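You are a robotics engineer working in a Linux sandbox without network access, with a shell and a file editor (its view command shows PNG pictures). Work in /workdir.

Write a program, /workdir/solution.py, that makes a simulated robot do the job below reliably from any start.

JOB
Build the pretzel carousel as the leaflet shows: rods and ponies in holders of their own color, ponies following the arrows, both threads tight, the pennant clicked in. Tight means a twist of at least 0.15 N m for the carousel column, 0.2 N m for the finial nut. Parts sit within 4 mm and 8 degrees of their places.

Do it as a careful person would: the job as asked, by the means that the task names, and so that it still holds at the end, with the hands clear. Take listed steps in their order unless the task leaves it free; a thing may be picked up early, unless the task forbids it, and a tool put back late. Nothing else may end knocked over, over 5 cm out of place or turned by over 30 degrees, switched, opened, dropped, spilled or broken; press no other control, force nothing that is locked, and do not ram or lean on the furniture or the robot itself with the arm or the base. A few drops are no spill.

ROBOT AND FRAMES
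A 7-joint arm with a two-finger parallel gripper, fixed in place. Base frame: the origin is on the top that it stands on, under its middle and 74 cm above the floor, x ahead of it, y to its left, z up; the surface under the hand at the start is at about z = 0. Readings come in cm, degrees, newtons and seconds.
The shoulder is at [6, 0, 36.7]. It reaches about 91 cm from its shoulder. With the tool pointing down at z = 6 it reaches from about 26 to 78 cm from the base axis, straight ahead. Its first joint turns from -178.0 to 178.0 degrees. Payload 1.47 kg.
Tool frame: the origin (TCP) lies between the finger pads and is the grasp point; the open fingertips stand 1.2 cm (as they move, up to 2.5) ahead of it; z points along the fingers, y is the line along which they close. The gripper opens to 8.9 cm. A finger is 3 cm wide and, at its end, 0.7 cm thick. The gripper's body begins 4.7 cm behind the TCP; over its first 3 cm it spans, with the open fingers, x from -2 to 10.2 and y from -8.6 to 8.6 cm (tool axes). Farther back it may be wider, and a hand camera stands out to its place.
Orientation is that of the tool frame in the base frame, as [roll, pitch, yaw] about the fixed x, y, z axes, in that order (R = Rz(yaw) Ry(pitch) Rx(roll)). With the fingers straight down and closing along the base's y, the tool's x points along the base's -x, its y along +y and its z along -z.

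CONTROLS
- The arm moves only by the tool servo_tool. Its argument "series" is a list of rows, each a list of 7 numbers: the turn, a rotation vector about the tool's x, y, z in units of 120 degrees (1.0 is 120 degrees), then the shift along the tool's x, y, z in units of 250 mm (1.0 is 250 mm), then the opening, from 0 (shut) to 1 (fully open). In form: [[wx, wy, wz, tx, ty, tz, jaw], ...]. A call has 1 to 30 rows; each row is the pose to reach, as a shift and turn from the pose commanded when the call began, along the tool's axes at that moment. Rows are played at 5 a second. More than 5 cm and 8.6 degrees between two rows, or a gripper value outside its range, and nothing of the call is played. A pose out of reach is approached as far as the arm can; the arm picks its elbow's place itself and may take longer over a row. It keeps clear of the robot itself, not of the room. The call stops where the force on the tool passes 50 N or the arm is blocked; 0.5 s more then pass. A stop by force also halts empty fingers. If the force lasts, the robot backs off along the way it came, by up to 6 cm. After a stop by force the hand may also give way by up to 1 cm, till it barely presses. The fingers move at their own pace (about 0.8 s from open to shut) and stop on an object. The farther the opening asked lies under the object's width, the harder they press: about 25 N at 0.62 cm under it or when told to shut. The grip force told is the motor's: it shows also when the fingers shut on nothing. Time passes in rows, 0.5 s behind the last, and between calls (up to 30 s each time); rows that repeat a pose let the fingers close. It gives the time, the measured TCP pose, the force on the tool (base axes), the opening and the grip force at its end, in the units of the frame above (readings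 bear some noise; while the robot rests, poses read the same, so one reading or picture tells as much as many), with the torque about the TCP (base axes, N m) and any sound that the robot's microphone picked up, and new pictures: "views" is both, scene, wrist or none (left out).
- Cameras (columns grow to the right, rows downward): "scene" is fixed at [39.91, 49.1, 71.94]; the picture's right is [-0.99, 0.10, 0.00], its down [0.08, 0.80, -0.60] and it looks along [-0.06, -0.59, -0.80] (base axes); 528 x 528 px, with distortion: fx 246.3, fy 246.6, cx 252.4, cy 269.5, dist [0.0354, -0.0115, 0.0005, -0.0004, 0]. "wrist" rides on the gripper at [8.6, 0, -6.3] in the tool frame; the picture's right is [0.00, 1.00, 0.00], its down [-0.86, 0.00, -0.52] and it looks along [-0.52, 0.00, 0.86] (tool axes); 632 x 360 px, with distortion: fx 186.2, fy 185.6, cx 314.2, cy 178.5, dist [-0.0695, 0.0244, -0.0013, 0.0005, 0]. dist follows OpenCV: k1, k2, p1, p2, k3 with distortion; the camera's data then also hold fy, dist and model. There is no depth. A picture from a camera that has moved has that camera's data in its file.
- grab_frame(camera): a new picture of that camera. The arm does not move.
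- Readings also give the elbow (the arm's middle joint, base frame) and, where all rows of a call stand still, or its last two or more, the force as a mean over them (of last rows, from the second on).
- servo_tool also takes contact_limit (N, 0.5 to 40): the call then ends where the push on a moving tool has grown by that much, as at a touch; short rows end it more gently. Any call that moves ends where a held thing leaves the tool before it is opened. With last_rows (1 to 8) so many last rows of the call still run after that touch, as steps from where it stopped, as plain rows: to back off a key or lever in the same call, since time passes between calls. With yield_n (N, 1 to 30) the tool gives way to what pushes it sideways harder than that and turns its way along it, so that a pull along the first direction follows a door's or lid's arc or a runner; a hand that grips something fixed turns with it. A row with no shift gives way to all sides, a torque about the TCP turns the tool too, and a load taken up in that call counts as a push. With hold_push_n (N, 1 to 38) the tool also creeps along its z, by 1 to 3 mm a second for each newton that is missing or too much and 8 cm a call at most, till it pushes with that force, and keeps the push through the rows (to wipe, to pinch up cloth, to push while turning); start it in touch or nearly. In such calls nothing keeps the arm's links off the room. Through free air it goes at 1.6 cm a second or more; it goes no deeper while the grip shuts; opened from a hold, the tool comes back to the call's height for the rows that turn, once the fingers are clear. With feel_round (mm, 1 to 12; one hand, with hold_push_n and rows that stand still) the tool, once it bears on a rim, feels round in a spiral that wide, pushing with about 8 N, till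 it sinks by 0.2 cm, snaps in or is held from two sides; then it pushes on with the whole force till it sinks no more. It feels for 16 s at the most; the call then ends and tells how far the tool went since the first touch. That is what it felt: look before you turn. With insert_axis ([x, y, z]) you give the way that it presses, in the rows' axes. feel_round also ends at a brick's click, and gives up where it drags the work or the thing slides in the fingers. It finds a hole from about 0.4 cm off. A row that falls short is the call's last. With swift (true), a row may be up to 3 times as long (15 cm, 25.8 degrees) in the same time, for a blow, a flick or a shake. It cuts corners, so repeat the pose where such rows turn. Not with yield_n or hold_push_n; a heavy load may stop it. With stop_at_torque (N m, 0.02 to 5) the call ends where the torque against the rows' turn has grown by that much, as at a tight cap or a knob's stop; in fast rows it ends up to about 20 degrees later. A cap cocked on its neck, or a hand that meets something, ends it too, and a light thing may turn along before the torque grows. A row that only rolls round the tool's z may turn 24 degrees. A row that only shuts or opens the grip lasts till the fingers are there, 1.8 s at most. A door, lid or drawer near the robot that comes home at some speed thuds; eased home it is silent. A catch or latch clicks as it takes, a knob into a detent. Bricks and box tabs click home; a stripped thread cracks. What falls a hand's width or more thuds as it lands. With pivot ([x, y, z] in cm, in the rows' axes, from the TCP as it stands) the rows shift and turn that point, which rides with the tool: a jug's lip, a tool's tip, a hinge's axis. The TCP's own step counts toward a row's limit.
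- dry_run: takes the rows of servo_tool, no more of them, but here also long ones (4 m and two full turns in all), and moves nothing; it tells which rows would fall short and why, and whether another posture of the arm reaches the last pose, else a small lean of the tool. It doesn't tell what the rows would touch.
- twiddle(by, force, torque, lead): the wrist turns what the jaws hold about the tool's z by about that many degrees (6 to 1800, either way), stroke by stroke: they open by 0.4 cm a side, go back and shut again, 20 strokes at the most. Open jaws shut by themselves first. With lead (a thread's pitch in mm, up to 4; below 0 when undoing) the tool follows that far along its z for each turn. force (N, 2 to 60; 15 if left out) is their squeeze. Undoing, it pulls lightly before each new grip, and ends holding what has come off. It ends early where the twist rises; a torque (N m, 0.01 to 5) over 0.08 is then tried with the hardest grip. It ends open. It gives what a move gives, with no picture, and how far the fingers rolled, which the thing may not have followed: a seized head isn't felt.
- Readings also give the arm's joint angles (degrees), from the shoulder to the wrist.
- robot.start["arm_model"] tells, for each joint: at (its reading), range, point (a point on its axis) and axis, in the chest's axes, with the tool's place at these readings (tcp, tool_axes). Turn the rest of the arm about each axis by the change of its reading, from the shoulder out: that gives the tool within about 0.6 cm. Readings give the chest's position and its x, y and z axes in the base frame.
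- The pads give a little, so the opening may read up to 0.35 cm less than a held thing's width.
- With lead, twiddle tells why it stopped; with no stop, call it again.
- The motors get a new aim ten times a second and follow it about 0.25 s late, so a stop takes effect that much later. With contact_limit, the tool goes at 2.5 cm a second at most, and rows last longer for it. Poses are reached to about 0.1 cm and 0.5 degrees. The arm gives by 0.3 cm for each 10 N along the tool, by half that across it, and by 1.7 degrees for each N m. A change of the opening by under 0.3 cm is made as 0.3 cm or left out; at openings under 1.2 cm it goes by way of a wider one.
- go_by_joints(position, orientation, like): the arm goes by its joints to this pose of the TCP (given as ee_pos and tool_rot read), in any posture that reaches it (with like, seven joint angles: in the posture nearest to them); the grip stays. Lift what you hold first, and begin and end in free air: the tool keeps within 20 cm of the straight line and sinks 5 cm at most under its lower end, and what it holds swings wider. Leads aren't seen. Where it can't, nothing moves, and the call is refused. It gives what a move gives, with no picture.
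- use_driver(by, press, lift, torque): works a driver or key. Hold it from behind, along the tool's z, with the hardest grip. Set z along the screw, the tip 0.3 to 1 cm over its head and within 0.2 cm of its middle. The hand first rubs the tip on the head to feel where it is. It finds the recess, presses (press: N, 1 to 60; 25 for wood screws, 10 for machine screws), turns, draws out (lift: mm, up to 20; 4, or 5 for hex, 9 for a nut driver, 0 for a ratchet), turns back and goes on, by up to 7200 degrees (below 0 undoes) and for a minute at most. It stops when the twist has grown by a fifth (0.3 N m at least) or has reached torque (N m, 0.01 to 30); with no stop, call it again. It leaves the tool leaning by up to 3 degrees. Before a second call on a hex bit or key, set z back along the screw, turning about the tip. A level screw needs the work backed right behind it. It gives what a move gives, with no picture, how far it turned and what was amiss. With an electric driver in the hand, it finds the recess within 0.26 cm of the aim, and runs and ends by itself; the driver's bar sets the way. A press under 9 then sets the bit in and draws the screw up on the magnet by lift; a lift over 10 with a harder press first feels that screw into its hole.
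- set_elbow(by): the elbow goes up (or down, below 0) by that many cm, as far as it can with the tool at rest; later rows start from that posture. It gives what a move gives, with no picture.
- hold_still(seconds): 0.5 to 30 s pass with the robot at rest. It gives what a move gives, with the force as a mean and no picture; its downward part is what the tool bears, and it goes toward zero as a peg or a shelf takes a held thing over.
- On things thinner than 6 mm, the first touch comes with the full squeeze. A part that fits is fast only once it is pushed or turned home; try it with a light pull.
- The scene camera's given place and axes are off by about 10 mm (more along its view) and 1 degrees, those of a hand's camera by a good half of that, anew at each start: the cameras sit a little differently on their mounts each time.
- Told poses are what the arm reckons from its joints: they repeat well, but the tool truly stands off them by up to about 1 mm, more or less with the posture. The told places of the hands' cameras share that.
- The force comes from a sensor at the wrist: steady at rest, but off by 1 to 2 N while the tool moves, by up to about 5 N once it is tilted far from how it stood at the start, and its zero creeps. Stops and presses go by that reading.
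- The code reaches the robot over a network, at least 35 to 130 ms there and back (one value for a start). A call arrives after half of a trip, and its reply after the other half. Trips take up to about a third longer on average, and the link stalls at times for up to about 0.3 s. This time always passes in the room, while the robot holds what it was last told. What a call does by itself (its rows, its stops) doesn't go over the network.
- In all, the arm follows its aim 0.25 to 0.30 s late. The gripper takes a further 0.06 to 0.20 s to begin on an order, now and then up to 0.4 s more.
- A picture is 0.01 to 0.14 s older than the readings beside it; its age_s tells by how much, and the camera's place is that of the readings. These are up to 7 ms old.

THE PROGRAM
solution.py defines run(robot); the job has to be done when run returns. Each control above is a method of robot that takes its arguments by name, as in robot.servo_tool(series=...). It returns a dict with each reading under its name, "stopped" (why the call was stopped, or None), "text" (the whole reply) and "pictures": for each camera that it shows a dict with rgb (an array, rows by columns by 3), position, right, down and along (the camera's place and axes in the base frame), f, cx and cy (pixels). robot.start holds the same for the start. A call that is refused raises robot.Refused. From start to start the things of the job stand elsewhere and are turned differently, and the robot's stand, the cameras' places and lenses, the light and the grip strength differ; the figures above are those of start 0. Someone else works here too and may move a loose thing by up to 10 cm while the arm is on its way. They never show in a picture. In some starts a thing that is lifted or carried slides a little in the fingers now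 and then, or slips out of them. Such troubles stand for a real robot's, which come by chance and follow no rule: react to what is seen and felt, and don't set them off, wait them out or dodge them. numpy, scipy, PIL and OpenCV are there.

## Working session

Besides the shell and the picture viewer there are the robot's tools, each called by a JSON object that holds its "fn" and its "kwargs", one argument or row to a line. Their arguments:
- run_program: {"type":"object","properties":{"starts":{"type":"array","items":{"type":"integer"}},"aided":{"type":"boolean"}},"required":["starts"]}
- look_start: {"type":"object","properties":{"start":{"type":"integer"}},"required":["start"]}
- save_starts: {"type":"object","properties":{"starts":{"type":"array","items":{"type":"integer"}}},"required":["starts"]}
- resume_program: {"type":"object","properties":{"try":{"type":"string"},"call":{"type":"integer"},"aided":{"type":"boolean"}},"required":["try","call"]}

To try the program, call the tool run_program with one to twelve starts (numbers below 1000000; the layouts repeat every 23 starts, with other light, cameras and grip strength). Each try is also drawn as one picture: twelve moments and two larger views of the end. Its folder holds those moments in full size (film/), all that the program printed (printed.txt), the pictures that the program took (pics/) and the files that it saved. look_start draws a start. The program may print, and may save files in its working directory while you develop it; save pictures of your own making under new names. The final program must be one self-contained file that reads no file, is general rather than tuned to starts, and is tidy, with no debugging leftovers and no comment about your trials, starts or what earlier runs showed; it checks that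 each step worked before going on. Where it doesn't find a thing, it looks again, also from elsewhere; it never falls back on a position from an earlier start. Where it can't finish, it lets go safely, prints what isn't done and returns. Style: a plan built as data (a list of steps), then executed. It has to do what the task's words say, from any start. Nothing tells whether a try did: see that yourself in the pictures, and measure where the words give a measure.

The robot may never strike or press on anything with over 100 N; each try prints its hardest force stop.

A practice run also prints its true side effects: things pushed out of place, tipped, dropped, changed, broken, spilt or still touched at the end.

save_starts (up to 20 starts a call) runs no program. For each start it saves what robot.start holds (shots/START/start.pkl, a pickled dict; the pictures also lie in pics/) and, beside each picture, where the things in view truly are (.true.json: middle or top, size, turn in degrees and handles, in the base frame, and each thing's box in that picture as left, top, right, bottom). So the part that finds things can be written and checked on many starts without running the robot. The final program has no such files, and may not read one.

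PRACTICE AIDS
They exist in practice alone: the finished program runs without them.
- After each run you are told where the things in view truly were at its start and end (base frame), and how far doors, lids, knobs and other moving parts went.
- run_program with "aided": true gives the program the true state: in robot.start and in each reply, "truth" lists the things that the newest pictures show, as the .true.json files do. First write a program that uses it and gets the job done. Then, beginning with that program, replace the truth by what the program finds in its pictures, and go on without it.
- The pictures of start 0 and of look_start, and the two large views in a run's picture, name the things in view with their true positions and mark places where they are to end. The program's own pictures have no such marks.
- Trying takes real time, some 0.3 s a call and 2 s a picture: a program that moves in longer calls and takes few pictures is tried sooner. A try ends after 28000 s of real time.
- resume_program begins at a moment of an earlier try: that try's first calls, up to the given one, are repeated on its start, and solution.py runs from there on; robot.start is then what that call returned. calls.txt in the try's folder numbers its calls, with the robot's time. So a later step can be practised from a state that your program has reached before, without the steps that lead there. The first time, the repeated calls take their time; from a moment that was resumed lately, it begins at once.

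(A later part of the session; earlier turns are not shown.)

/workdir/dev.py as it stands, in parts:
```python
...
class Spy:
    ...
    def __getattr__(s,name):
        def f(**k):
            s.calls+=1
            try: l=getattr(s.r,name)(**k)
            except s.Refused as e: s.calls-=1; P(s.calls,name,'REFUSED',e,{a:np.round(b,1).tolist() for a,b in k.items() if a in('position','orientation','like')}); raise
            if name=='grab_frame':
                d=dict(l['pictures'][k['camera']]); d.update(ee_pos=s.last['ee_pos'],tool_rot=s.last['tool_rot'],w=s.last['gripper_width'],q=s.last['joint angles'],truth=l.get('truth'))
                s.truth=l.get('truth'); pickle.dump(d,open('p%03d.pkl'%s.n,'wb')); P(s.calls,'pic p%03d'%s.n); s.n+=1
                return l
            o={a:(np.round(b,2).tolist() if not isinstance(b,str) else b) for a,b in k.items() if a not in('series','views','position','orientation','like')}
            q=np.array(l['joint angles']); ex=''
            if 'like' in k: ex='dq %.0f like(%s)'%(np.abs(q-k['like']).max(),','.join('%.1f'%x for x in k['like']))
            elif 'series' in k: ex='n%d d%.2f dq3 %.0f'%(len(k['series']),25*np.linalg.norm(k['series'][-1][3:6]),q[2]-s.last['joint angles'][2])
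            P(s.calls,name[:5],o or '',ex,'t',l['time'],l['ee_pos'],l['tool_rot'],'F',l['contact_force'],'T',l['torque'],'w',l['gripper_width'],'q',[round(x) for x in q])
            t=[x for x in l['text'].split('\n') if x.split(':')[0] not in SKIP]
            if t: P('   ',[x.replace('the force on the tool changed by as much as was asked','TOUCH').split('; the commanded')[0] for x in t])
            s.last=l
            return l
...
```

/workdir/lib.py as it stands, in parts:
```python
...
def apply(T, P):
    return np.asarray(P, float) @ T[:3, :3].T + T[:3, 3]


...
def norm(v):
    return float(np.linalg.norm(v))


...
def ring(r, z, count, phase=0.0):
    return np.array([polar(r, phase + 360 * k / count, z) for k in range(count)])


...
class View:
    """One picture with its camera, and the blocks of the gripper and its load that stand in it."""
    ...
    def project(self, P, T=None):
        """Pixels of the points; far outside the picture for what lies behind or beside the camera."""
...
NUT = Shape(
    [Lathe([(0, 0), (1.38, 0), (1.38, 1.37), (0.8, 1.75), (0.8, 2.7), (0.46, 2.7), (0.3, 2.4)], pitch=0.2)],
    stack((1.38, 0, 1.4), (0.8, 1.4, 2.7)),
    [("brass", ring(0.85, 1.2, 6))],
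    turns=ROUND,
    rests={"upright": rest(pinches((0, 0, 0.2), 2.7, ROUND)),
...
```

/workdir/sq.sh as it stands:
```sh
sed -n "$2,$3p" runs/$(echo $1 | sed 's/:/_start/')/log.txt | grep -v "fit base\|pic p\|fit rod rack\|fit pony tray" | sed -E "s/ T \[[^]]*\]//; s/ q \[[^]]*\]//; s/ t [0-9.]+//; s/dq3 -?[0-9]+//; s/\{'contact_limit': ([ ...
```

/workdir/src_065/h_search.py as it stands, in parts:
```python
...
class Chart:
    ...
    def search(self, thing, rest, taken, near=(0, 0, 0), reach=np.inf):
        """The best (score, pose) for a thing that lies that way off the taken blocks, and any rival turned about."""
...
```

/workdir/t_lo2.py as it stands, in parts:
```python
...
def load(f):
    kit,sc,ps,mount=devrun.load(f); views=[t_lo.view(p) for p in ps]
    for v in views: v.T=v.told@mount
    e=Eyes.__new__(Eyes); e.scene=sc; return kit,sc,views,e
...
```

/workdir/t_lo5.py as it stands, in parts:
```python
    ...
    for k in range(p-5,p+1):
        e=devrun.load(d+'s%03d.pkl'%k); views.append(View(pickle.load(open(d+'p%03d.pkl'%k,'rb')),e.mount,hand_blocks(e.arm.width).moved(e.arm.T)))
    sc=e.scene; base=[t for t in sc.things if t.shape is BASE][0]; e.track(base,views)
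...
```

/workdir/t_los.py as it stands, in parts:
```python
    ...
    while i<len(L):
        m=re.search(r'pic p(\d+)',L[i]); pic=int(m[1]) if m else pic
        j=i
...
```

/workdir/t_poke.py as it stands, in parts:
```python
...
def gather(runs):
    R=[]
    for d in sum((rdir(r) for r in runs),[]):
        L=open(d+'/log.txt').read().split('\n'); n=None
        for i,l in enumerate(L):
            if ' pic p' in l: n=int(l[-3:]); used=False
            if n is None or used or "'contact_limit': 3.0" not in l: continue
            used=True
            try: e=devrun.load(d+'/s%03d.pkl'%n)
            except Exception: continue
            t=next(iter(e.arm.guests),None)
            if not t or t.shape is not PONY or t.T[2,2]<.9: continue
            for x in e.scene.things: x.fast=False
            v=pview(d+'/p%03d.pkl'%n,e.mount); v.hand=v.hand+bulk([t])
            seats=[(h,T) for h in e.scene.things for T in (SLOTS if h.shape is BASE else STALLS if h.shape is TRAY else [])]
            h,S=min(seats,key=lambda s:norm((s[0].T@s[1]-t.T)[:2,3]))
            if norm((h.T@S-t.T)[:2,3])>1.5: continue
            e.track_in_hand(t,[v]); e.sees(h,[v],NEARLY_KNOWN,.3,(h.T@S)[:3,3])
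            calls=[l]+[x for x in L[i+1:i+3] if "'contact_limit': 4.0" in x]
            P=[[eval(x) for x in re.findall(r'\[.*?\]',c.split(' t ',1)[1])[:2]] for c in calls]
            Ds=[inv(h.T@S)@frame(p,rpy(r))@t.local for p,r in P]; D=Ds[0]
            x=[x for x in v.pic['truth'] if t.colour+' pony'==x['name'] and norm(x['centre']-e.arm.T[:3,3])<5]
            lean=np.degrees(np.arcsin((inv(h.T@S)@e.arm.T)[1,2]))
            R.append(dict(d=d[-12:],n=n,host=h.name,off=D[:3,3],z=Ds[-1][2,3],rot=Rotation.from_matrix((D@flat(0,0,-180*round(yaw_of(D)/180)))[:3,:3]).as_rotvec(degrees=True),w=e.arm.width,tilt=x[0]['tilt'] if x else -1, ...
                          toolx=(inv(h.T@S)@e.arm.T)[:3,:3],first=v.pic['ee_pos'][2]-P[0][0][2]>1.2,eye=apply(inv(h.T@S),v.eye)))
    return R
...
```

{"fn": "run_program", "kwargs": {
  "starts": [1067,1029,1034,1031,1066,2318],
  "aided": true
}}

```text
start 1067: the program ran to its end; ended at 1231 s after 583 calls; force stops 0; side effects: none; picture: runs/065_start1067/film.png
truly, at the start (base frame, cm): carousel base middle [34.1, -28.9, 2.1], turned -172.0 degrees; rod guide middle [53.3, -36.8, 1.0], turned 161.0 degrees; pink pretzel rod middle [17.8, -19.0, 7.4], turned 5.0 degrees; white pretzel rod middle [18.7, -30.4, 7.4], turned 5.0 degrees; pink pretzel rod middle [18.1, -22.8, 7.4], turned 5.0 degrees; white pretzel rod middle [19.0, -34.2, 7.4], turned 5.0 degrees; pink pretzel rod middle [18.4, -26.6, 7.4], turned 5.0 degrees; white pretzel rod middle [19.3, -38.0, 7.4], turned 5.0 degrees; blue pony middle [9.6, -37.4, 4.0], turned -179.0 degrees; yellow pony middle [9.7, -43.4, 4.0], turned -179.0 degrees; purple pony middle [9.8, -49.4, 4.0], turned -179.0 degrees; blue pony middle [1.0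, -37.6, 4.0], turned -179.0 degrees; yellow pony middle [1.1, -43.6, 4.0], turned -179.0 degrees; purple pony middle [1.2, -49.6, 4.0], turned -179.0 degrees; striped canopy middle [74.8, -31.8, 2.9], turned 129.0 degrees; carousel column middle [33.4, -16.8, 1.1], turned -23.0 degrees
truly, at the end (base frame, cm): carousel base middle [34.1, -28.9, 2.1], turned -172.0 degrees; yellow pony middle [31.4, -35.8, 5.6], turned -23.0 degrees; purple pony middle [29.6, -23.0, 5.6], turned -142.0 degrees; yellow pony middle [36.9, -22.0, 5.6], turned 158.0 degrees; purple pony middle [38.7, -34.7, 5.6], turned 38.0 degrees; striped canopy middle [34.1, -28.8, 15.9], turned 118.0 degrees; finial nut middle [34.1, -28.9, 20.2], turned 163.0 degrees; pennant middle [35.8, -28.6, 22.7], turned 10.0 degrees; rod holder middle [18.3, -26.5, 1.5], turned -175.0 degrees; peg block middle [51.5, -20.0, 1.2], turned -180.0 degrees
prepared
done: make room round the base
done: screw on the column
done: seat the rod guide
done: seat the white rod
done: seat the white rod
done: seat the white rod
done: seat the pink rod
done: seat the pink rod
done: seat the pink rod
done: seat the yellow pony
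done: seat the yellow pony
done: seat the purple pony
done: seat the purple pony
done: seat the blue pony
done: seat the blue pony
done: look over the base
done: seat the canopy
done: screw on the finial nut
done: click in the pennant
done: look over the base

start 1029: the program ran to its end; ended at 1759 s after 847 calls; force stops 0; side effects: none; picture: runs/065_start1029/film.png
truly, at the start (base frame, cm): carousel base middle [27.3, 21.7, 2.1], turned 123.0 degrees; rod guide middle [56.0, 11.1, 1.0], turned -145.0 degrees; pink pretzel rod middle [26.7, -3.4, 7.4], turned 42.0 degrees; white pretzel rod middle [34.2, -11.9, 7.4], turned 42.0 degrees; pink pretzel rod middle [29.2, -6.2, 7.4], turned 42.0 degrees; white pretzel rod middle [36.8, -14.8, 7.4], turned 42.0 degrees; pink pretzel rod middle [31.7, -9.1, 7.4], turned 42.0 degrees; white pretzel rod middle [39.3, -17.6, 7.4], turned 42.0 degrees; blue pony middle [19.7, -14.3, 4.0], turned -141.0 degrees; yellow pony middle [23.5, -19.0, 4.0], turned -141.0 degrees; purple pony middle [27.3, -23.6, 4.0], turned -141.0 degrees; blue pony middle [13.1, -19.8, 4.0], turned -141.0 degrees; yellow pony middle [16.9, -24.4, 4.0], turned -141.0 degrees; purple pony middle [20.7, -29.1, 4.0], turned -141.0 degrees; striped canopy middle [68.8, 36.5, 2.9], turned -36.0 degrees; carousel column middle [78.2, 20.6, 1.1], turned -130.0 degrees
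truly, at the end (base frame, cm): carousel base middle [38.5, 13.2, 2.1], turned 122.0 degrees; blue pony middle [34.6, 19.6, 5.6], turned -148.0 degrees; yellow pony middle [31.0, 13.0, 5.6], turned -89.0 degrees; purple pony middle [42.0, 19.7, 5.6], turned 151.0 degrees; striped canopy middle [38.5, 13.1, 15.9], turned -30.0 degrees; finial nut middle [38.5, 13.2, 20.2], turned -102.0 degrees; pennant middle [39.2, 14.7, 22.7], turned 62.0 degrees; rod holder middle [31.6, -8.9, 1.5], turned -138.0 degrees; peg block middle [50.6, 22.3, 1.2], turned -135.0 degrees
prepared
make room round the base: the arm was stopped on its way: the held thing left the tool; the commanded pose is now the measured one
done: make room round the base
done: screw on the column
done: seat the rod guide
done: seat the white rod
done: seat the white rod
done: seat the white rod
done: seat the pink rod
done: seat the pink rod
done: seat the pink rod
done: seat the purple pony
done: seat the purple pony
seat the yellow pony: things don't stand as planned
done: seat the yellow pony
done: seat the yellow pony
seat the blue pony: things don't stand as planned
done: seat the blue pony
done: seat the blue pony
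done: look over the base
done: seat the canopy
done: screw on the finial nut
done: click in the pennant
done: look over the base

start 1034: the program ran to its end; ended at 1930 s after 942 calls; force stops 0; side effects: none; picture: runs/065_start1034/film.png
truly, at the start (base frame, cm): carousel base middle [39.5, 8.1, 2.1], turned 51.0 degrees; rod guide middle [64.7, 13.2, 1.0], turned -137.0 degrees; pink pretzel rod middle [25.6, -1.4, 7.4], turned 43.0 degrees; white pretzel rod middle [33.4, -9.8, 7.4], turned 43.0 degrees; pink pretzel rod middle [28.2, -4.2, 7.4], turned 43.0 degrees; white pretzel rod middle [35.9, -12.6, 7.4], turned 43.0 degrees; pink pretzel rod middle [30.8, -7.0, 7.4], turned 43.0 degrees; white pretzel rod middle [38.5, -15.4, 7.4], turned 43.0 degrees; blue pony middle [16.9, -14.5, 4.0], turned -126.0 degrees; yellow pony middle [21.7, -18.0, 4.0], turned -126.0 degrees; purple pony middle [26.6, -21.5, 4.0], turned -126.0 degrees; blue pony middle [11.9, -21.5, 4.0], turned -126.0 degrees; yellow pony middle [16.7, -25.0, 4.0], turned -126.0 degrees; purple pony middle [21.6, -28.5, 4.0], turned -126.0 degrees; striped canopy middle [79.3, 26.1, 2.9], turned -147.0 degrees; carousel column middle [47.1, 28.2, 1.1], turned -6.0 degrees
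truly, at the end (base frame, cm): carousel base middle [39.5, 8.1, 2.1], turned 50.0 degrees; white pretzel rod middle [43.2, 9.5, 8.8], turned 96.0 degrees; pink pretzel rod middle [35.7, 6.6, 8.8], turned -24.0 degrees; pink pretzel rod middle [40.1, 12.0, 8.8], turned 110.0 degrees; white pretzel rod middle [36.4, 10.6, 8.8], turned 141.0 degrees; purple pony middle [46.8, 6.9, 5.6], turned 80.0 degrees; blue pony middle [44.2, 13.8, 5.6], turned 140.0 degrees; yellow pony middle [36.9, 15.0, 5.6], turned -160.0 degrees; purple pony middle [32.2, 9.3, 5.6], turned -99.0 degrees; striped canopy middle [39.5, 8.1, 15.9], turned -142.0 degrees; carousel column middle [39.5, 8.1, 11.2], turned 120.0 degrees; finial nut middle [39.5, 8.1, 20.2], turned 94.0 degrees; pennant middle [40.5, 9.4, 22.7], turned 51.0 degrees; rod holder middle [30.6, -6.8, 1.5], turned -137.0 degrees; peg block middle [55.3, 22.3, 1.2], turned -128.0 degrees
prepared
done: make room round the base
done: screw on the column
done: seat the rod guide
done: seat the white rod
done: seat the white rod
done: seat the white rod
done: seat the pink rod
done: seat the pink rod
done: seat the pink rod
done: seat the purple pony
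done: seat the purple pony
done: seat the yellow pony
done: seat the yellow pony
done: seat the blue pony
seat the blue pony: the blue pony doesn't go in
seat the blue pony: the arm was stopped on its way: the held thing left the tool; the commanded pose is now the measured one
seat the blue pony: the blue pony is not where it was
done: seat the blue pony
done: look over the base
done: seat the canopy
done: screw on the finial nut
done: click in the pennant
done: look over the base

start 1031: the program ran to its end; ended at 2417 s after 1028 calls; force stops 0; side effects: none; picture: runs/065_start1031/film.png
truly, at the start (base frame, cm): carousel base middle [32.3, 36.0, 2.1], turned -86.0 degrees; rod guide middle [34.8, 56.5, 1.0], turned -165.0 degrees; pink pretzel rod middle [20.9, 21.8, 7.4], turned 87.0 degrees; white pretzel rod middle [32.3, 21.2, 7.4], turned 87.0 degrees; pink pretzel rod middle [24.7, 21.6, 7.4], turned 87.0 degrees; white pretzel rod middle [36.1, 21.0, 7.4], turned 87.0 degrees; pink pretzel rod middle [28.5, 21.4, 7.4], turned 87.0 degrees; white pretzel rod middle [39.9, 20.8, 7.4], turned 87.0 degrees; blue pony middle [28.3, 1.9, 4.0], turned -54.0 degrees; yellow pony middle [33.1, 5.4, 4.0], turned -54.0 degrees; purple pony middle [37.9, 9.0, 4.0], turned -54.0 degrees; blue pony middle [33.3, -5.1, 4.0], turned -54.0 degrees; yellow pony middle [38.2, -1.5, 4.0], turned -54.0 degrees; purple pony middle [43.0, 2.0, 4.0], turned -54.0 degrees; striped canopy middle [33.2, 77.6, 2.9], turned 54.0 degrees; carousel column middle [14.8, 33.2, 1.1], turned 4.0 degrees
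truly, at the end (base frame, cm): carousel base middle [32.3, 36.0, 2.1], turned -86.0 degrees; white pretzel rod middle [30.0, 39.3, 8.8], turned 118.0 degrees; blue pony middle [31.8, 43.3, 5.6], turned -176.0 degrees; yellow pony middle [25.6, 39.2, 5.6], turned -117.0 degrees; purple pony middle [26.1, 31.8, 5.6], turned -56.0 degrees; striped canopy middle [32.2, 36.0, 15.9], turned 59.0 degrees; finial nut middle [32.3, 36.0, 20.2], turned 165.0 degrees; pennant middle [45.6, 79.3, 1.6], turned -88.0 degrees; pony board middle [35.7, 1.7, 1.1], turned -54.0 degrees
prepared
done: make room round the base
done: screw on the column
done: seat the rod guide
done: seat the white rod
done: seat the white rod
done: seat the white rod
done: seat the pink rod
done: seat the pink rod
done: seat the pink rod
done: seat the purple pony
done: seat the purple pony
done: seat the yellow pony
done: seat the blue pony
done: seat the yellow pony
done: seat the blue pony
done: look over the base
done: seat the canopy
done: screw on the finial nut
click in the pennant: the pennant is not where it was
click in the pennant: no grip serves for the pennant
click in the pennant: no grip serves for the pennant
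click in the pennant: no grip serves for the pennant
click in the pennant: no grip serves for the pennant
click in the pennant: no grip serves for the pennant
click in the pennant: no grip serves for the pennant
click in the pennant: the pennant is not where it was
click in the pennant: no grip serves for the pennant
click in the pennant: the pennant is not where it was
click in the pennant: no grip serves for the pennant
click in the pennant: no grip serves for the pennant
click in the pennant: the pennant is not where it was
not done: click in the pennant
not done: look over the base

start 1066: the program ran to its end; ended at 1344 s after 649 calls; force stops 0; side effects: none; picture: runs/065_start1066/film.png
truly, at the start (base frame, cm): carousel base middle [40.6, 23.7, 2.1], turned 2.0 degrees; rod guide middle [20.6, 27.4, 1.0], turned -7.0 degrees; pink pretzel rod middle [58.8, 12.0, 7.4], turned -178.0 degrees; white pretzel rod middle [58.3, 23.4, 7.4], turned -178.0 degrees; pink pretzel rod middle [58.6, 15.8, 7.4], turned -178.0 degrees; white pretzel rod middle [58.2, 27.2, 7.4], turned -178.0 degrees; pink pretzel rod middle [58.5, 19.6, 7.4], turned -178.0 degrees; white pretzel rod middle [58.1, 31.0, 7.4], turned -178.0 degrees; blue pony middle [69.5, 20.4, 4.0], turned 12.0 degrees; yellow pony middle [68.3, 26.3, 4.0], turned 12.0 degrees; purple pony middle [67.1, 32.1, 4.0], turned 12.0 degrees; blue pony middle [77.9, 22.1, 4.0], turned 12.0 degrees; yellow pony middle [76.7, 28.0, 4.0], turned 12.0 degrees; purple pony middle [75.5, 33.9, 4.0], turned 12.0 degrees; striped canopy middle [-3.0, 30.9, 2.9], turned 59.0 degrees; carousel column middle [35.8, 4.2, 1.1], turned -31.0 degrees
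truly, at the end (base frame, cm): carousel base middle [40.6, 23.7, 2.1], turned 2.0 degrees; white pretzel rod middle [40.4, 27.6, 8.8], turned 137.0 degrees; pink pretzel rod middle [37.0, 25.5, 8.8], turned -178.0 degrees; yellow pony middle [44.0, 30.2, 5.6], turned 152.0 degrees; purple pony middle [36.7, 29.9, 5.6], turned -149.0 degrees; blue pony middle [33.1, 23.5, 5.6], turned -88.0 degrees; yellow pony middle [37.1, 17.1, 5.6], turned -28.0 degrees; striped canopy middle [40.6, 23.7, 15.9], turned 49.0 degrees; carousel column middle [40.6, 23.7, 11.2], turned -14.0 degrees; finial nut middle [40.6, 23.7, 20.2], turned 166.0 degrees; pennant middle [42.2, 23.8, 22.7], turned 3.0 degrees; peg block middle [23.5, 15.0, 1.2], turned 0.0 degrees; leaflet middle [40.4, 51.4, 13.3], turned -1.0 degrees
prepared
done: make room round the base
done: screw on the column
done: seat the rod guide
done: seat the pink rod
done: seat the pink rod
done: seat the pink rod
done: seat the white rod
done: seat the white rod
done: seat the white rod
done: seat the blue pony
done: seat the yellow pony
done: seat the purple pony
done: seat the blue pony
done: seat the yellow pony
done: seat the purple pony
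done: look over the base
done: seat the canopy
done: screw on the finial nut
done: click in the pennant
done: look over the base

start 2318: the program ran to its end; ended at 1589 s after 767 calls; force stops 0; side effects: none; picture: runs/065_start2318/film.png
truly, at the start (base frame, cm): carousel base middle [37.8, -2.5, 2.1], turned -135.0 degrees; rod guide middle [53.1, 8.2, 1.0], turned -153.0 degrees; pink pretzel rod middle [22.0, -6.1, 7.4], turned 49.0 degrees; white pretzel rod middle [30.6, -13.5, 7.4], turned 49.0 degrees; pink pretzel rod middle [24.9, -8.6, 7.4], turned 49.0 degrees; white pretzel rod middle [33.5, -16.0, 7.4], turned 49.0 degrees; pink pretzel rod middle [27.8, -11.0, 7.4], turned 49.0 degrees; white pretzel rod middle [36.4, -18.5, 7.4], turned 49.0 degrees; blue pony middle [17.9, -18.9, 4.0], turned -156.0 degrees; yellow pony middle [20.3, -24.4, 4.0], turned -156.0 degrees; purple pony middle [22.7, -29.9, 4.0], turned -156.0 degrees; blue pony middle [10.0, -22.3, 4.0], turned -156.0 degrees; yellow pony middle [12.4, -27.8, 4.0], turned -156.0 degrees; purple pony middle [14.8, -33.3, 4.0], turned -156.0 degrees; striped canopy middle [72.3, 21.2, 2.9], turned -14.0 degrees; carousel column middle [22.2, 5.1, 1.1], turned -152.0 degrees
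truly, at the end (base frame, cm): carousel base middle [37.8, -2.5, 2.1], turned -135.0 degrees; pink pretzel rod middle [41.6, -1.5, 8.8], turned 75.0 degrees; pink pretzel rod middle [34.9, 0.4, 8.8], turned 165.0 degrees; white pretzel rod middle [38.9, 1.4, 8.8], turned 139.0 degrees; purple pony middle [44.9, -4.4, 5.6], turned 75.0 degrees; blue pony middle [43.0, 2.8, 5.6], turned 135.0 degrees; yellow pony middle [35.9, 4.7, 5.6], turned -165.0 degrees; purple pony middle [30.6, -0.5, 5.6], turned -106.0 degrees; striped canopy middle [37.8, -2.5, 15.9], turned -27.0 degrees; carousel column middle [37.8, -2.5, 11.2], turned -87.0 degrees; finial nut middle [37.8, -2.5, 20.2], turned 82.0 degrees; pennant middle [38.6, -1.0, 22.7], turned 61.0 degrees; rod holder middle [27.6, -10.9, 1.5], turned -131.0 degrees; peg block middle [43.5, 15.2, 1.2], turned -135.0 degrees; leaflet middle [54.7, -22.1, 13.3], turned -133.0 degrees; pony board middle [15.9, -26.2, 1.1], turned -157.0 degrees
prepared
done: make room round the base
done: screw on the column
done: seat the rod guide
seat the white rod: the arm was stopped on its way: the held thing left the tool; the commanded pose is now the measured one
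done: seat the white rod
done: seat the white rod
done: seat the white rod
done: seat the pink rod
done: seat the pink rod
done: seat the pink rod
done: seat the purple pony
done: seat the purple pony
done: seat the yellow pony
done: seat the yellow pony
seat the blue pony: things don't stand as planned
done: seat the blue pony
done: seat the blue pony
done: look over the base
done: seat the canopy
screw on the finial nut: the finial nut is not where it was
done: screw on the finial nut
done: click in the pennant
done: look over the base
```

```bash
cd /workdir && cp lib.py solution.py && cp -r src src_065 && grep -c "leant\|passed its limit\|REFUSED" runs/065_*/log.txt; n=$(grep -n "done: screw on the finial" runs/065_start1031/log.txt | cut -d: -f1); sed -n "$n,$((n+62))p" runs/065_start1031/log.txt | sed -E "s/ T \[[^]]*\]//; s/ t [0-9.]+//; s/dq3 -?[0-9]+//; s/like\([^)]*\)//; s/\{'contact_limit': ([0-9.]+)\}/c\1/; s/, /,/g; s/ +/ /g" | cut -c1-160
```

```text
runs/065_start1029/log.txt:6
runs/065_start1031/log.txt:3
runs/065_start1034/log.txt:3
runs/065_start1066/log.txt:2
runs/065_start1067/log.txt:1
runs/065_start2318/log.txt:2
## done: screw on the finial nut [1561s]
581 servo n1 d0.00 [32.22,35.74,26.93] [179.5,-0.4,170.6] F [-0.3,-0.1,0.3] w 4.55 q [21,-1,33,128,2,53,-118]
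582 go_by dq 3 [25.17,36.48,33.24] [-166.8,-8.1,-152.9] F [-0.6,-0.4,0.5] w 4.55 q [0,1,66,114,-7,80,-140]
583 go_by dq 1 [25.92,28.56,23.8] [-172.0,-22.2,-152.2] F [-0.4,-0.3,0.7] w 4.55 q [-26,19,84,127,-14,75,-142]
584 go_by dq 3 [22.99,23.88,20.83] [173.6,-25.9,-145.1] F [-0.5,-0.1,0.5] w 4.55 q [-48,36,97,141,-22,70,-143]
585 pic p116
 fit pennant n73 m0.85 [-0.1 0.04 0. ] [-0. -0. 0.8] 
 fit pennant n73 m0.82 [ 0.14 -0.33 -0. ] [ 0. -0. 0.8] 
 fit pennant n75 m0.63 [-0.22 -0.13 0. ] [-0. -0. -2.6] 
 fit pennant n73 m0.82 [-0.09 0.06 0. ] [-0. -0. 0.7] 
586 servo c7.0 n6 d12.73 [17.57,21.86,9.53] [173.5,-25.7,-144.0] F [-0.4,0.0,0.5] w 4.55 q [-30,36,72,153,-33,47,-139]
587 pic p117
 fit pennant n80 m0.68 [-0.01 0.17 0. ] [-0. 0. 1.] 
 fit pennant n71 m0.42 [0.22 0.14 0. ] [-0. 0. 1.9] 
 fit pennant n79 m0.54 [-0.28 0.03 -0. ] [ 0. -0. 0.4] 
 fit pennant n80 m0.66 [-0.02 0.17 0. ] [-0. 0. 1.1] 
588 servo c7.0 n2 d1.68 [16.89,21.78,7.94] [173.5,-25.8,-143.4] F [-0.5,-0.2,0.7] w 4.55 q [-26,37,67,153,-36,44,-138]
589 servo c4.0 n6 d1.80 [16.89,21.79,6.15] [173.5,-25.8,-143.4] F [-0.6,-0.4,0.6] w 4.55 q [-21,39,61,152,-39,42,-136]
590 servo n1 d0.00 [16.88,21.76,6.15] [173.6,-25.8,-143.0] F [-0.3,-0.8,0.7] w 0.59 q [-20,39,61,152,-39,42,-136]
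591 servo n3 d1.80 [16.87,21.79,7.94] [173.5,-25.8,-143.0] F [-0.4,-0.3,0.5] w 0.59 q [-25,37,67,153,-36,44,-138]
592 servo n14 d14.41 [23.01,23.84,20.85] [173.5,-25.8,-143.0] F [-0.6,-0.2,0.4] w 0.59 q [-47,36,97,141,-22,70,-145]
593 go_by dq 1 [25.49,25.04,23.5] [-160.5,-28.0,173.8] F [-0.6,-0.2,0.7] w 0.59 q [-23,15,72,127,-3,80,-125]
594 go_by dq 1 [26.04,32.07,36.04] [-162.6,-16.1,146.4] F [-0.4,0.1,0.7] w 0.59 q [0,-5,48,114,16,90,-105]
595 go_by dq 1 [28.38,36.35,31.48] [-176.3,-18.0,118.5] F [-0.6,-0.2,0.7] w 0.59 q [24,-10,25,131,27,59,-85]
596 go_by dq 0 [32.13,35.53,29.66] [-180.0,-29.9,83.9] F [0.0,0.0,0.7] w 0.59 q [48,-16,2,148,38,28,-64]
597 pic p118
 fit base n117 m0.94 [-0.02 0.1 -0. ] [ 0. -0. 0.] | err [-0.11 -0.03] z0 -0.0/0.0 tilt 0 dyaw -0.1
598 servo c7.0 n2 d0.71 [32.08,35.68,28.96] [-179.9,-29.9,78.8] F [-0.5,0.0,0.5] w 0.59 q [48,-16,4,149,37,24,-58]
599 pic p119
 fit base n111 m0.95 [-0.01 0.04 -0.01] [ 0. -0. -0.] | err [-0.12 0.01] z0 -0.0/0.0 tilt 0 dyaw -0.1
600 servo c7.0 n2 d1.70 [32.08,35.68,27.28] [-179.9,-29.9,78.8] F [-0.1,-0.1,0.7] w 0.59 q [49,-14,4,150,41,21,-62]
601 servo c3.0 n13 d2.80 [32.11,35.71,25.94] [-179.9,-29.9,78.8] F [-0.3,-0.4,1.5] w 0.59 q [50,-12,3,150,44,19,-65]
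 ['stopped in row 8: TOUCH']
602 servo n2 d0.10 [32.12,35.72,25.94] [-179.9,-29.9,78.8] F [-0.4,-0.3,3.3] w 0.59 q [50,-12,3,150,44,19,-65]
603 servo n2 d0.10 [32.13,35.73,25.94] [-179.9,-29.9,78.8] F [-1.2,-1.0,5.2] w 0.59 q [50,-12,3,150,44,19,-65]
604 servo n2 d0.10 [32.14,35.73,25.94] [-179.9,-29.9,78.8] F [-2.1,-1.8,7.5] w 0.59 q [50,-12,3,150,44,19,-65]
605 servo n2 d0.10 [32.14,35.74,25.93] [-179.9,-29.9,78.8] F [-2.9,-2.5,9.5] w 0.59 q [50,-11,3,150,44,19,-65]
606 servo n2 d0.10 [32.15,35.74,25.93] [-179.9,-29.9,78.8] F [-3.7,-3.3,11.4] w 0.59 q [50,-11,3,150,44,19,-65]
607 servo n2 d0.10 [32.15,35.73,25.93] [-180.0,-30.1,78.9] F [-3.2,-2.3,12.1] w 0.59 q [51,-11,3,150,45,19,-66]
608 servo n2 d0.10 [32.17,35.74,25.92] [-179.9,-29.9,78.8] F [-5.0,-4.2,15.1] w 0.59 q [50,-11,3,150,44,19,-65]
609 servo n1 d0.00 [32.14,35.7,25.92] [-179.9,-29.9,78.8] F [-0.1,-0.2,0.6] w 4.61 q [50,-12,3,150,44,19,-65]
 ['heard: thud']
610 servo n3 d1.57 [32.08,35.6,26.8] [-179.9,-29.9,78.8] F [-0.2,-0.1,0.4] w 4.61 q [50,-13,3,150,42,20,-63]
611 set_e {'by': 6} [32.08,35.6,26.78] [-179.9,-29.9,78.8] F [-0.3,0.1,0.3] w 4.61 q [50,-13,3,150,42,20,-63]
 ['out of reach,approached as far as the arm can: row 1']
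612 servo n2 d0.50 [32.13,35.67,27.31] [180.0,-29.9,78.9] F [-0.4,-0.2,0.3] w 4.61 q [49,-14,4,150,41,21,-62]
613 servo n4 d2.40 [32.19,35.56,29.62] [180.0,-29.9,78.8] F [-0.3,0.0,0.5] w 4.61 q [47,-17,4,149,36,25,-58]
614 servo n1 d0.00 [32.19,35.56,29.6] [-179.9,-29.9,78.8] F [-0.3,0.1,0.5] w 0.0 q [47,-17,4,149,36,25,-58]
615 go_by dq 5 [32.14,35.99,32.14] [-179.9,-0.1,109.0] F [-0.2,-0.1,0.8] w 0.0 q [49,-4,4,123,1,62,-55]
616 pic p120
 fit pennant n69 m0.32 [-0.16 -0.03 -0. ] [ 0. -0. 3.] 
 fit pennant n78 m0.27 [ 0.47 0.37 -0. ] [ 0. -0. 12.2] 
 fit pennant n70 m0.30 [ 0.22 0.21 -0. ] [-0. 0. 1.4] 
 fit pennant n70 m0.33 [-0.16 -0.02 -0. ] [-0. -0. 3.3] 
## click in the pennant: the pennant is not where it was [1639s]
617 servo n1 d0.00 [32.13,36.01,32.13] [-179.9,-0.1,109.0] F [-0.2,-0.1,0.6] w 4.52 q [49,-4,4,123,1,62,-55]
618 servo n2 d0.00 [32.13,36.01,32.13] [-179.9,-0.1,108.9] F [-0.3,-0.2,0.7] w 4.52 q [49,-4,4,123,1,62,-55]
619 pic p121
 fit base n289 m0.74 [ 0.05 -0.06 -0.06] [-0. 0. 0.6] | err [-0.07 -0.05] z0 -0.1/0.0 tilt 0 dyaw 0.5
620 go_by dq 6 [35.27,31.68,40.96] [180.0,-0.1,-60.1] F [-0.5,-0.2,0.6] w 4.52 q [42,-9,5,113,1,76,107]
621 pic p122
622 go_by dq 1 [35.28,41.86,40.95] [-179.9,0.0,59.9] F [-0.5,-0.6,0.1] w 4.52 q [56,6,-1,96,0,78,-5]
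623 pic p123
```

```bash
cd /workdir && grep -h "leant\|passed its limit\|REFUSED" runs/065_*/log.txt | cut -c1-90 | sed -E 's/^[0-9]+//; s/\{.*//' | sort | uniq -c; grep -n "^PENNANT" -A12 src/f_shapes.py | cut -c1-135 | head -34; grep -n "^NUT" -A9 src/f_shapes.py | cut -c1-135; cat > t_pin.py <<'E'
import glob,re
for d in sorted(glob.glob('runs/0[3-9]*')):
    try: L=open(d+'/log.txt').read()
    except FileNotFoundError: continue
    if int(d[5:8])<38 or 'done: screw on the finial' not in L: continue
    L=L.split('done: screw on the finial')[1].split('done: click')[0].split('\n'); out=[]; z=None; on=0
    for i,l in enumerate(L):
        k=re.search(r' t [\d.]+ (\[.*?\]) (\[.*?\]) F (\[.*?\]).* w ([\d.]+)',l)
        if l.startswith('##'): out.append('!'); continue
        if not k: continue
        p,r,F=map(eval,k.groups()[:3]); w=float(k.group(4)); nx=L[i+1] if i+1<len(L) and L[i+1].startswith('    [') else ''
        if "3.0}" in l and .3<w<1: z0=z; out.append('|lean%d t%.2f'%(r[1],z-p[2])); on=1
        elif on and 'feel' in l: out.append('f%.2f'%(z0-p[2]))
        elif on and '4.0}' in l and w>.3: out.append('t%.2f'%(z0-p[2]))
        if on and 'snap' in nx: out.append('SNAP%s(%.0fN%s)'%('' if w>.3 else '2',Fz,' %.2f'%(z0-p[2]) if w>.3 else ''))
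        if on==1 and w>1: out.append('open@%.2f'%(z0-z)); on=2
        if 'thud' in nx: out.append('THUD')
        z=p[2]; Fz=F[2]
    print(d[5:].replace('_start',':'),*out[:16])
E
python3 t_pin.py
```

```text
     17  go_by_joints REFUSED it found no way there; nothing moved 
204:PENNANT = Shape(
205-    [Lathe([(0, 0), (0.27, 0), (0.27, 4.45), (0, 4.45)], pitch=0.2),
206-     Prism([(0.27, 2.15), (3.5, 3.0), (0.27, 4.2)], -0.17, 0.17, EDGEWISE, 0.2, (1, -1))],
207-    cylinder(0.27, 0, 4.45) + box(0.3, 1.7, -0.15, 0.15, 2.45, 3.8) + box(1.7, 3.1, -0.15, 0.15, 2.8, 3.3),
208-    [("green", [(0.6, 0, 2.6), (0.6, 0, 3.7), (1.6, 0, 3.1), (2.6, 0, 3.05)]), ("brass", on_axis(0.5, 1.3, 2.1, 3.6))],
209-    rests={"upright": rest([grip._replace(opening=opening, swivel=swivel)
210-                            for size, opening in ((0, 2.2), (35, 2.4), (35, 3.4), (55, 3.0), (55, 3.8), (55, 4.6))
211-                            for swivel in {size, -size}
212-                            for grip in pinches((0, 0, 2.0), 0.6, (swivel, swivel + 180), LEANS + (-38, 38), cost=size / 12)]),
213-           **{name: lying_pennant(side, (1.62, 3.0), 3.7, (90, 270)) for name, side in FLANKS.items()}},
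214-    rough=[grip for side in FLANKS.values() for pinch in (((1.62, 3.0), 3.7, (90, 270)), ((0, 2.22), 4.45, (0, 180)))
215-           for grip in lying_pennant(side, *pinch).grips])
216-
217:PENNANT_PUSHES = [grip._replace(opening=0) for grip in pinches((0, 0, 4.9), 0, ROUND, (-15, 0, 15))]
218-
219-SOCKETS = [flat(0, 7.6 - 3.8 * k, 0, 1.2) for k in range(6)]
220-PERCHES = [flat(0, 5.7 - 3.8 * k, yaw, 3.0) for k in range(5) for yaw in (0, 180)]
221:PENNANT_SOCKET = flat(0, 11.8, 0, 1.27)
222:PENNANT_SAG = frame(R=rot("y", 7))
223-
224-RACK = Shape(
225-    [Prism([(-2.4, -13.25), (2.4, -13.25), (2.4, 13.75), (-2.4, 13.75)], 0, 1.2, pitch=0.6, faces=(1, -1))],
226-    box(-2.4, 2.4, -13.25, 13.75, 0, 1.2) + cylinder(0.7, 1.2, 2.3, flat(0, 11.8))
227-    + sum((cylinder(1.05, 0, 1.8, T) for T in SOCKETS), Blocks()),
228-    [("wood", [(x, y, 1.2) for x in (-1.7, 1.7) for y in np.linspace(-12.3, 12.8, 9)]),
229-     ("wood", [(-1.3, 12.8, 1.2), (0, 13.1, 1.2), (1.3, 12.8, 1.2)])])
230-
231-STALLS = [flat(x, y, 0, 1.0) for x in (-4.3, 4.3) for y in (-6, 0, 6)]
232-
233-TRAY = Shape(
234-    [Prism(rectangle(7.77, 8.42), 0, 0.9, pitch=0.6, faces=(-1,)), Prism(rectangle(7.77, 8.42), 0.9, 0.9, pitch=0.6)]
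189:NUT = Shape(
190-    [Lathe([(0, 0), (1.38, 0), (1.38, 1.37), (0.8, 1.75), (0.8, 2.7), (0.46, 2.7), (0.3, 2.4)], pitch=0.2)],
191-    stack((1.38, 0, 1.4), (0.8, 1.4, 2.7)),
192-    [("brass", ring(0.85, 1.2, 6))],
193-    turns=ROUND,
194-    rests={"upright": rest(pinches((0, 0, 0.2), 2.7, ROUND)),
195-           "lying": rest(pinches((2.1, 0, 0.12), 2.7, (0, 180), (-45, 45)), on_its_side(1.38))})
196-
197-
198-def lying_pennant(side, point, width, sides):
041:230 |lean15 t0.76 t0.76 f1.73 open@1.78 SNAP2(14N) !
041:231 |lean30 t1.25 t1.57 open@1.83 SNAP2(17N) !
041:232 |lean0 t1.05 t1.62 open@1.82 SNAP2(12N) !
041:233 |lean15 t1.07 t1.14 f1.86 SNAP(11N 1.97) open@1.97 !
041:234 |lean-14 t1.02 t0.99 f1.78 open@1.81 SNAP2(12N) !
041:235 |lean29 t1.77 open@1.80 SNAP2(17N) !
041:236 |lean0 t1.19 t1.15 f1.83 open@1.95 SNAP2(13N) !
041:237 |lean15 t1.03 t1.01 f1.81 open@1.81 SNAP2(14N) !
041:238 |lean0 t1.12 t1.17 f1.86 open@1.89 SNAP2(12N) !
041:239 |lean30 t0.89 t0.94 f1.81 open@1.81 SNAP2(12N) !
041:240 !
041:241 |lean45 t0.89 t0.89 f1.83 open@1.90 SNAP2(12N) !
042:240 |lean0 t0.93 t0.95 f1.76 open@1.85 SNAP2(16N) !
042:242 |lean14 t1.10 t1.14 f1.79 open@1.83 SNAP2(14N) !
042:243 |lean0 t0.81 t0.81 f1.52 open@1.68 SNAP2(12N) !
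042:244 |lean38 t1.00 t1.07 f1.87 SNAP(11N 2.00) open@2.00 !
042:245 |lean37 t1.81 open@1.85 SNAP2(14N) !
042:246 |lean29 t1.84 open@1.89 SNAP2(13N) !
042:247 |lean29 t0.99 t1.04 f1.85 SNAP(12N 1.97) open@1.97 !
042:248 |lean45 t0.82 t0.82 f1.77 open@1.80 SNAP2(14N) !
042:249 |lean-30 t2.05 open@2.10 SNAP2(15N) !
042:250 |lean0 t1.09 t1.21 f1.96 open@1.96 SNAP2(15N) !
042:251 |lean30 t2.37 SNAP(12N 2.45) open@2.45 !
042:252 |lean-14 t1.22 t1.80 open@1.84 SNAP2(15N) !
043:243 |lean0 t0.79 t0.79 f1.76 open@1.78 SNAP2(12N) !
043:245 |lean37 t1.16 t1.85 open@1.88 SNAP2(14N) !
043:249 |lean-30 t1.86 open@1.90 SNAP2(14N) !
043:251 |lean30 t0.84 t0.84 f1.82 open@1.86 SNAP2(10N) !
047:1025 |lean0 t1.44 open@1.80 SNAP2(15N) !
047:1026 |lean38 t1.09 t1.13 f1.86 open@1.89 SNAP2(14N) !
047:1029 |lean-15 t1.19 t1.20 f1.71 open@1.83 SNAP2(17N) !
047:1031 |lean-30 t1.23 t1.23 f2.55 open@2.76 ! ! ! ! ! ! ! ! ! ! ! !
047:1034 !
050:1012 !
050:1016 ! ! ! ! ! ! ! ! ! ! ! ! ! !
050:1019 ! THUD ! |lean-30 t4.25 open@4.25 t4.63 ! t4.63 THUD ! t4.59 SNAP2(15N) !
050:1022 ! THUD ! ! ! ! ! ! ! ! ! ! ! ! !
050:1031 ! ! ! ! ! ! ! ! ! ! ! ! !
051:2300 |lean15 t1.20 t1.75 open@1.85 SNAP2(15N) !
051:2302 |lean0 t1.14 t1.77 open@1.85 SNAP2(13N) !
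051:2306 |lean0 t0.78 t0.78 f1.77 open@1.80 SNAP2(13N) !
051:2312 |lean15 t0.81 t0.83 f1.68 open@1.75 SNAP2(14N) !
051:2313 ! |lean15 t0.73 t0.73 f1.65 SNAP(11N 1.82) open@1.82 !
051:2314 |lean-30 t1.51 open@1.82 SNAP2(12N) !
051:2317 ! |lean29 t1.84 open@1.93 SNAP2(14N) !
051:2318 !
051:2319 |lean-30 t1.75 open@1.77 SNAP2(14N) !
051:2322 |lean-15 t0.83 t0.84 f1.78 open@1.81 SNAP2(13N) !
058:1036 |lean29 t1.42 open@1.84 SNAP2(15N) !
059:1036 |lean29 t1.08 t1.04 f1.84 open@1.85 SNAP2(14N) !
059:1039 |lean-15 t1.07 t1.07 f1.82 SNAP(17N 1.94) open@1.94 !
059:1040 |lean38 t1.01 t1.20 f1.70 SNAP(11N 1.95) open@1.95 !
059:1042 |lean14 t1.14 t1.80 SNAP(11N 1.93) open@1.93 !
059:2312 |lean15 t0.78 t0.78 f1.71 open@1.79 SNAP2(14N) !
059:2317 |lean-14 t1.22 t1.23 f1.85 open@1.88 SNAP2(16N) !
059:2318 |lean38 t1.00 t1.00 f1.81 open@1.83 SNAP2(14N) !
059:2322 |lean-14 t1.79 open@1.81 SNAP2(14N) !
064:1053 |lean38 t1.60 open@1.91 SNAP2(14N) !
064:1059 |lean29 t0.89 t0.89 f1.85 open@1.89 SNAP2(12N) !
064:1066 |lean0 t1.15 t1.46 SNAP(12N 1.88) open@1.88 !
064:1067 |lean29 t1.19 t1.19 f1.82 SNAP(7N 1.96) open@1.96 !
065:1029 |lean30 t0.84 t0.86 f1.72 open@1.78 SNAP2(15N) !
065:1031 |lean-29 t1.34 open@1.36 THUD ! ! ! ! ! ! ! ! ! ! ! ! !
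065:1034 |lean-15 t1.34 t1.70 open@2.07 SNAP2(12N) !
065:1066 |lean0 t1.81 SNAP(13N 1.94) open@1.94 !
065:1067 |lean29 t0.93 t1.04 f1.86 SNAP(10N 1.97) open@1.97 !
065:2318 |lean38 t1.06 t1.13 f1.85 open@1.85 SNAP2(14N) !
```

```bash
cd /workdir && cat t_spot.py | head -20; python3 t_spot.py 065:1031 32.3,36,21.5 118 120 3 400; grep -n "locate\|^## click" runs/065_start1031/log.txt | tail -32 | cut -c1-130
```

```text
# t_spot.py run_start x,y,z from to [half]: crops of all wrist pictures round a point
import sys,glob,json
import numpy as np, cv2
from PIL import Image
from lib import View
d='runs/%s_start%s'%tuple(sys.argv[1].split(':')); P=np.array([float(v) for v in sys.argv[2].split(',')]); a,b=int(sys.argv[3]),int(sys.argv[4])
half=float(sys.argv[5]) if len(sys.argv)>5 else 6
S=int(sys.argv[6]) if len(sys.argv)>6 else 200
ims=[]
for f in sorted(glob.glob(d+'/pics/*_wrist.json'),key=lambda f:int(f.split('/')[-1].split('_')[0])):
    n=int(f.split('/')[-1].split('_')[0])
    if not a<=n<=b: continue
    p=json.load(open(f)); p['rgb']=np.array(Image.open(f[:-4]+'png').convert('RGB'))
    z=(P-p['position'])@p['along']
    if z<3: continue
    u,v=View(p).project(P[None])[0]
    if not(0<u<632 and 0<v<360): continue
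    h=half*186/z
    M=np.array([[S/2/h,0,S/2-u*S/2/h],[0,S/2/h,S/2-v*S/2/h]])
    im=cv2.warpAffine(p['rgb'],M,(S,S),flags=cv2.INTER_CUBIC); cv2.putText(im,str(n),(4,16),0,0.5,(255,255,0),1); ims.append(im)
1572:## click in the pennant: no grip serves for the pennant [2032s]
1581:   locate pennant 3 conv 0.38 tilt 11 
1589:   locate pennant 6 conv 0.34 tilt 159 
1607:   locate pennant 7 conv 0.35 tilt 142 
1619:   locate pennant 4 conv 0.47 tilt 164 
1620:## click in the pennant: no grip serves for the pennant [2172s]
1628:   locate pennant 3 conv 0.37 tilt 165 
1636:   locate pennant 6 conv 0.58 tilt 173 
1637:## click in the pennant: no grip serves for the pennant [2231s]
1645:   locate pennant 3 conv 0.47 tilt 173 
1653:   locate pennant 6 conv 0.55 tilt 165 
1671:   locate pennant 7 conv 0.35 tilt 177 
1688:   locate pennant 4 conv 0.59 tilt 23 
1689:## click in the pennant: no grip serves for the pennant [2382s]
1699:   locate pennant 3 conv 0.43 tilt 153 
1708:   locate pennant 6 conv 0.51 tilt 50 
1726:   locate pennant 7 conv 0.42 tilt 24 
1744:   locate pennant 4 conv 0.38 tilt 28 
1751:## click in the pennant: the pennant is not where it was [2552s]
1760:   locate pennant 3 conv 0.48 tilt 144 
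1768:   locate pennant 6 conv 0.30 tilt 90 
1789:   locate pennant 7 conv 0.12 tilt 48 
1799:   locate pennant 4 conv 0.69 tilt 90 
1800:## click in the pennant: no grip serves for the pennant [2687s]
1819:   locate pennant 7 conv 0.31 tilt 83 
1820:## click in the pennant: the pennant is not where it was [2739s]
1821:## click in the pennant: no grip serves for the pennant [2743s]
1838:   locate pennant 7 conv 0.45 tilt 49 
1848:   locate pennant 4 conv 0.65 tilt 90 
1849:## click in the pennant: no grip serves for the pennant [2811s]
1870:   locate pennant 7 conv 0.35 tilt 86 
1871:## click in the pennant: the pennant is not where it was [2854s]Traceback (most recent call last):
  File "/workdir/t_spot.py", line 23, in <module>
    Image.fromarray(np.concatenate([np.concatenate(ims[i:i+k],1) for i in range(0,len(ims),k)],0)).save('v/a.png'); print(len(ims))
                    ~~~~~~~~~~~~~~^^^^^^^^^^^^^^^^^^^^^^^^^^^^^^^^^^^^^^^^^^^^^^^^^^^^^^^^^^^^^^^
ValueError: need at least one array to concatenate
```

View /workdir/v/a.png

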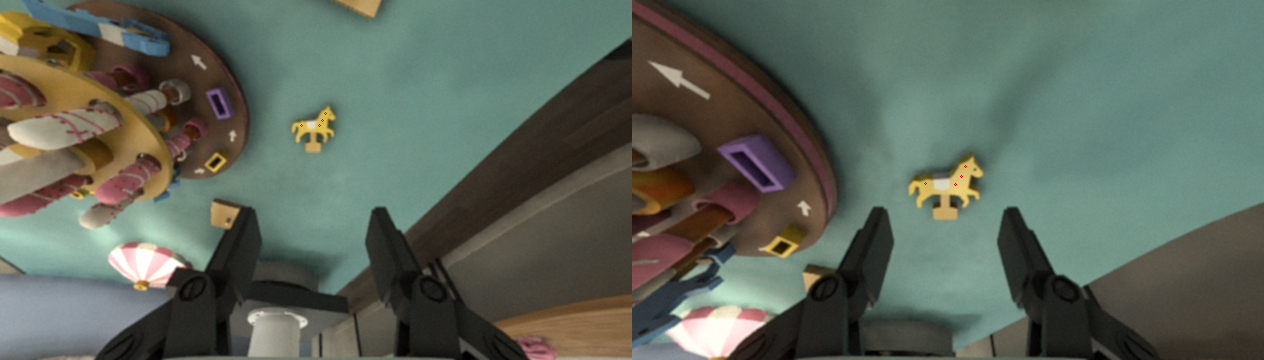

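```bash
cd /workdir && cat > t_pv.py <<'E'
import pickle,devrun,cv2,sys,re
from lib import *
ims=[]
for a in sys.argv[1:]:
    d='runs/'+a.replace(':','_start')+'/'; L=open(d+'log.txt').read().split('done: screw on the finial')[1]
    n=int(re.findall(r'pic p(\d+)',L.split("'contact_limit': 3.0")[0])[-1])
    e=devrun.load(d+'s%03d.pkl'%n); pic=pickle.load(open(d+'p%03d.pkl'%n,'rb')); t=e.arm.guests[0]
    v=View(pic,e.mount); P=apply(t.T,(0,0,1.2)); u,w=v.project(P[None])[0]; S=380; h=3.6*186/norm(P-v.eye)
    M=np.array([[S/2/h,0,S/2-u*S/2/h],[0,S/2/h,S/2-w*S/2/h]]); im=cv2.warpAffine(v.rgb,M,(S,S),flags=cv2.INTER_CUBIC)
    nut=[x for x in e.scene.things if x.shape is NUT][0]
    for Q,c in ((apply(t.T,[(0,0,0),(0,0,1),(0,0,2),(0,0,4.45),(3.5,0,3)]),(255,0,0)),(apply(nut.T,ring(.46,2.7,10)),(0,0,255))):
        for x in v.project(Q): cv2.circle(im,tuple((M@np.r_[x,1]).astype(int)),2,c,-1)
    cv2.putText(im,a,(4,16),0,.5,(255,255,0)); ims.append(im)
while len(ims)%3: ims.append(0*ims[0])
cv2.imwrite('v/a.png',np.vstack([np.hstack(ims[i:i+3]) for i in range(0,len(ims),3)])[...,::-1])
E
python3 t_pv.py 065:1031 047:1031 051:2319 043:249 065:1029 065:1067
```

```text
(no output)
```

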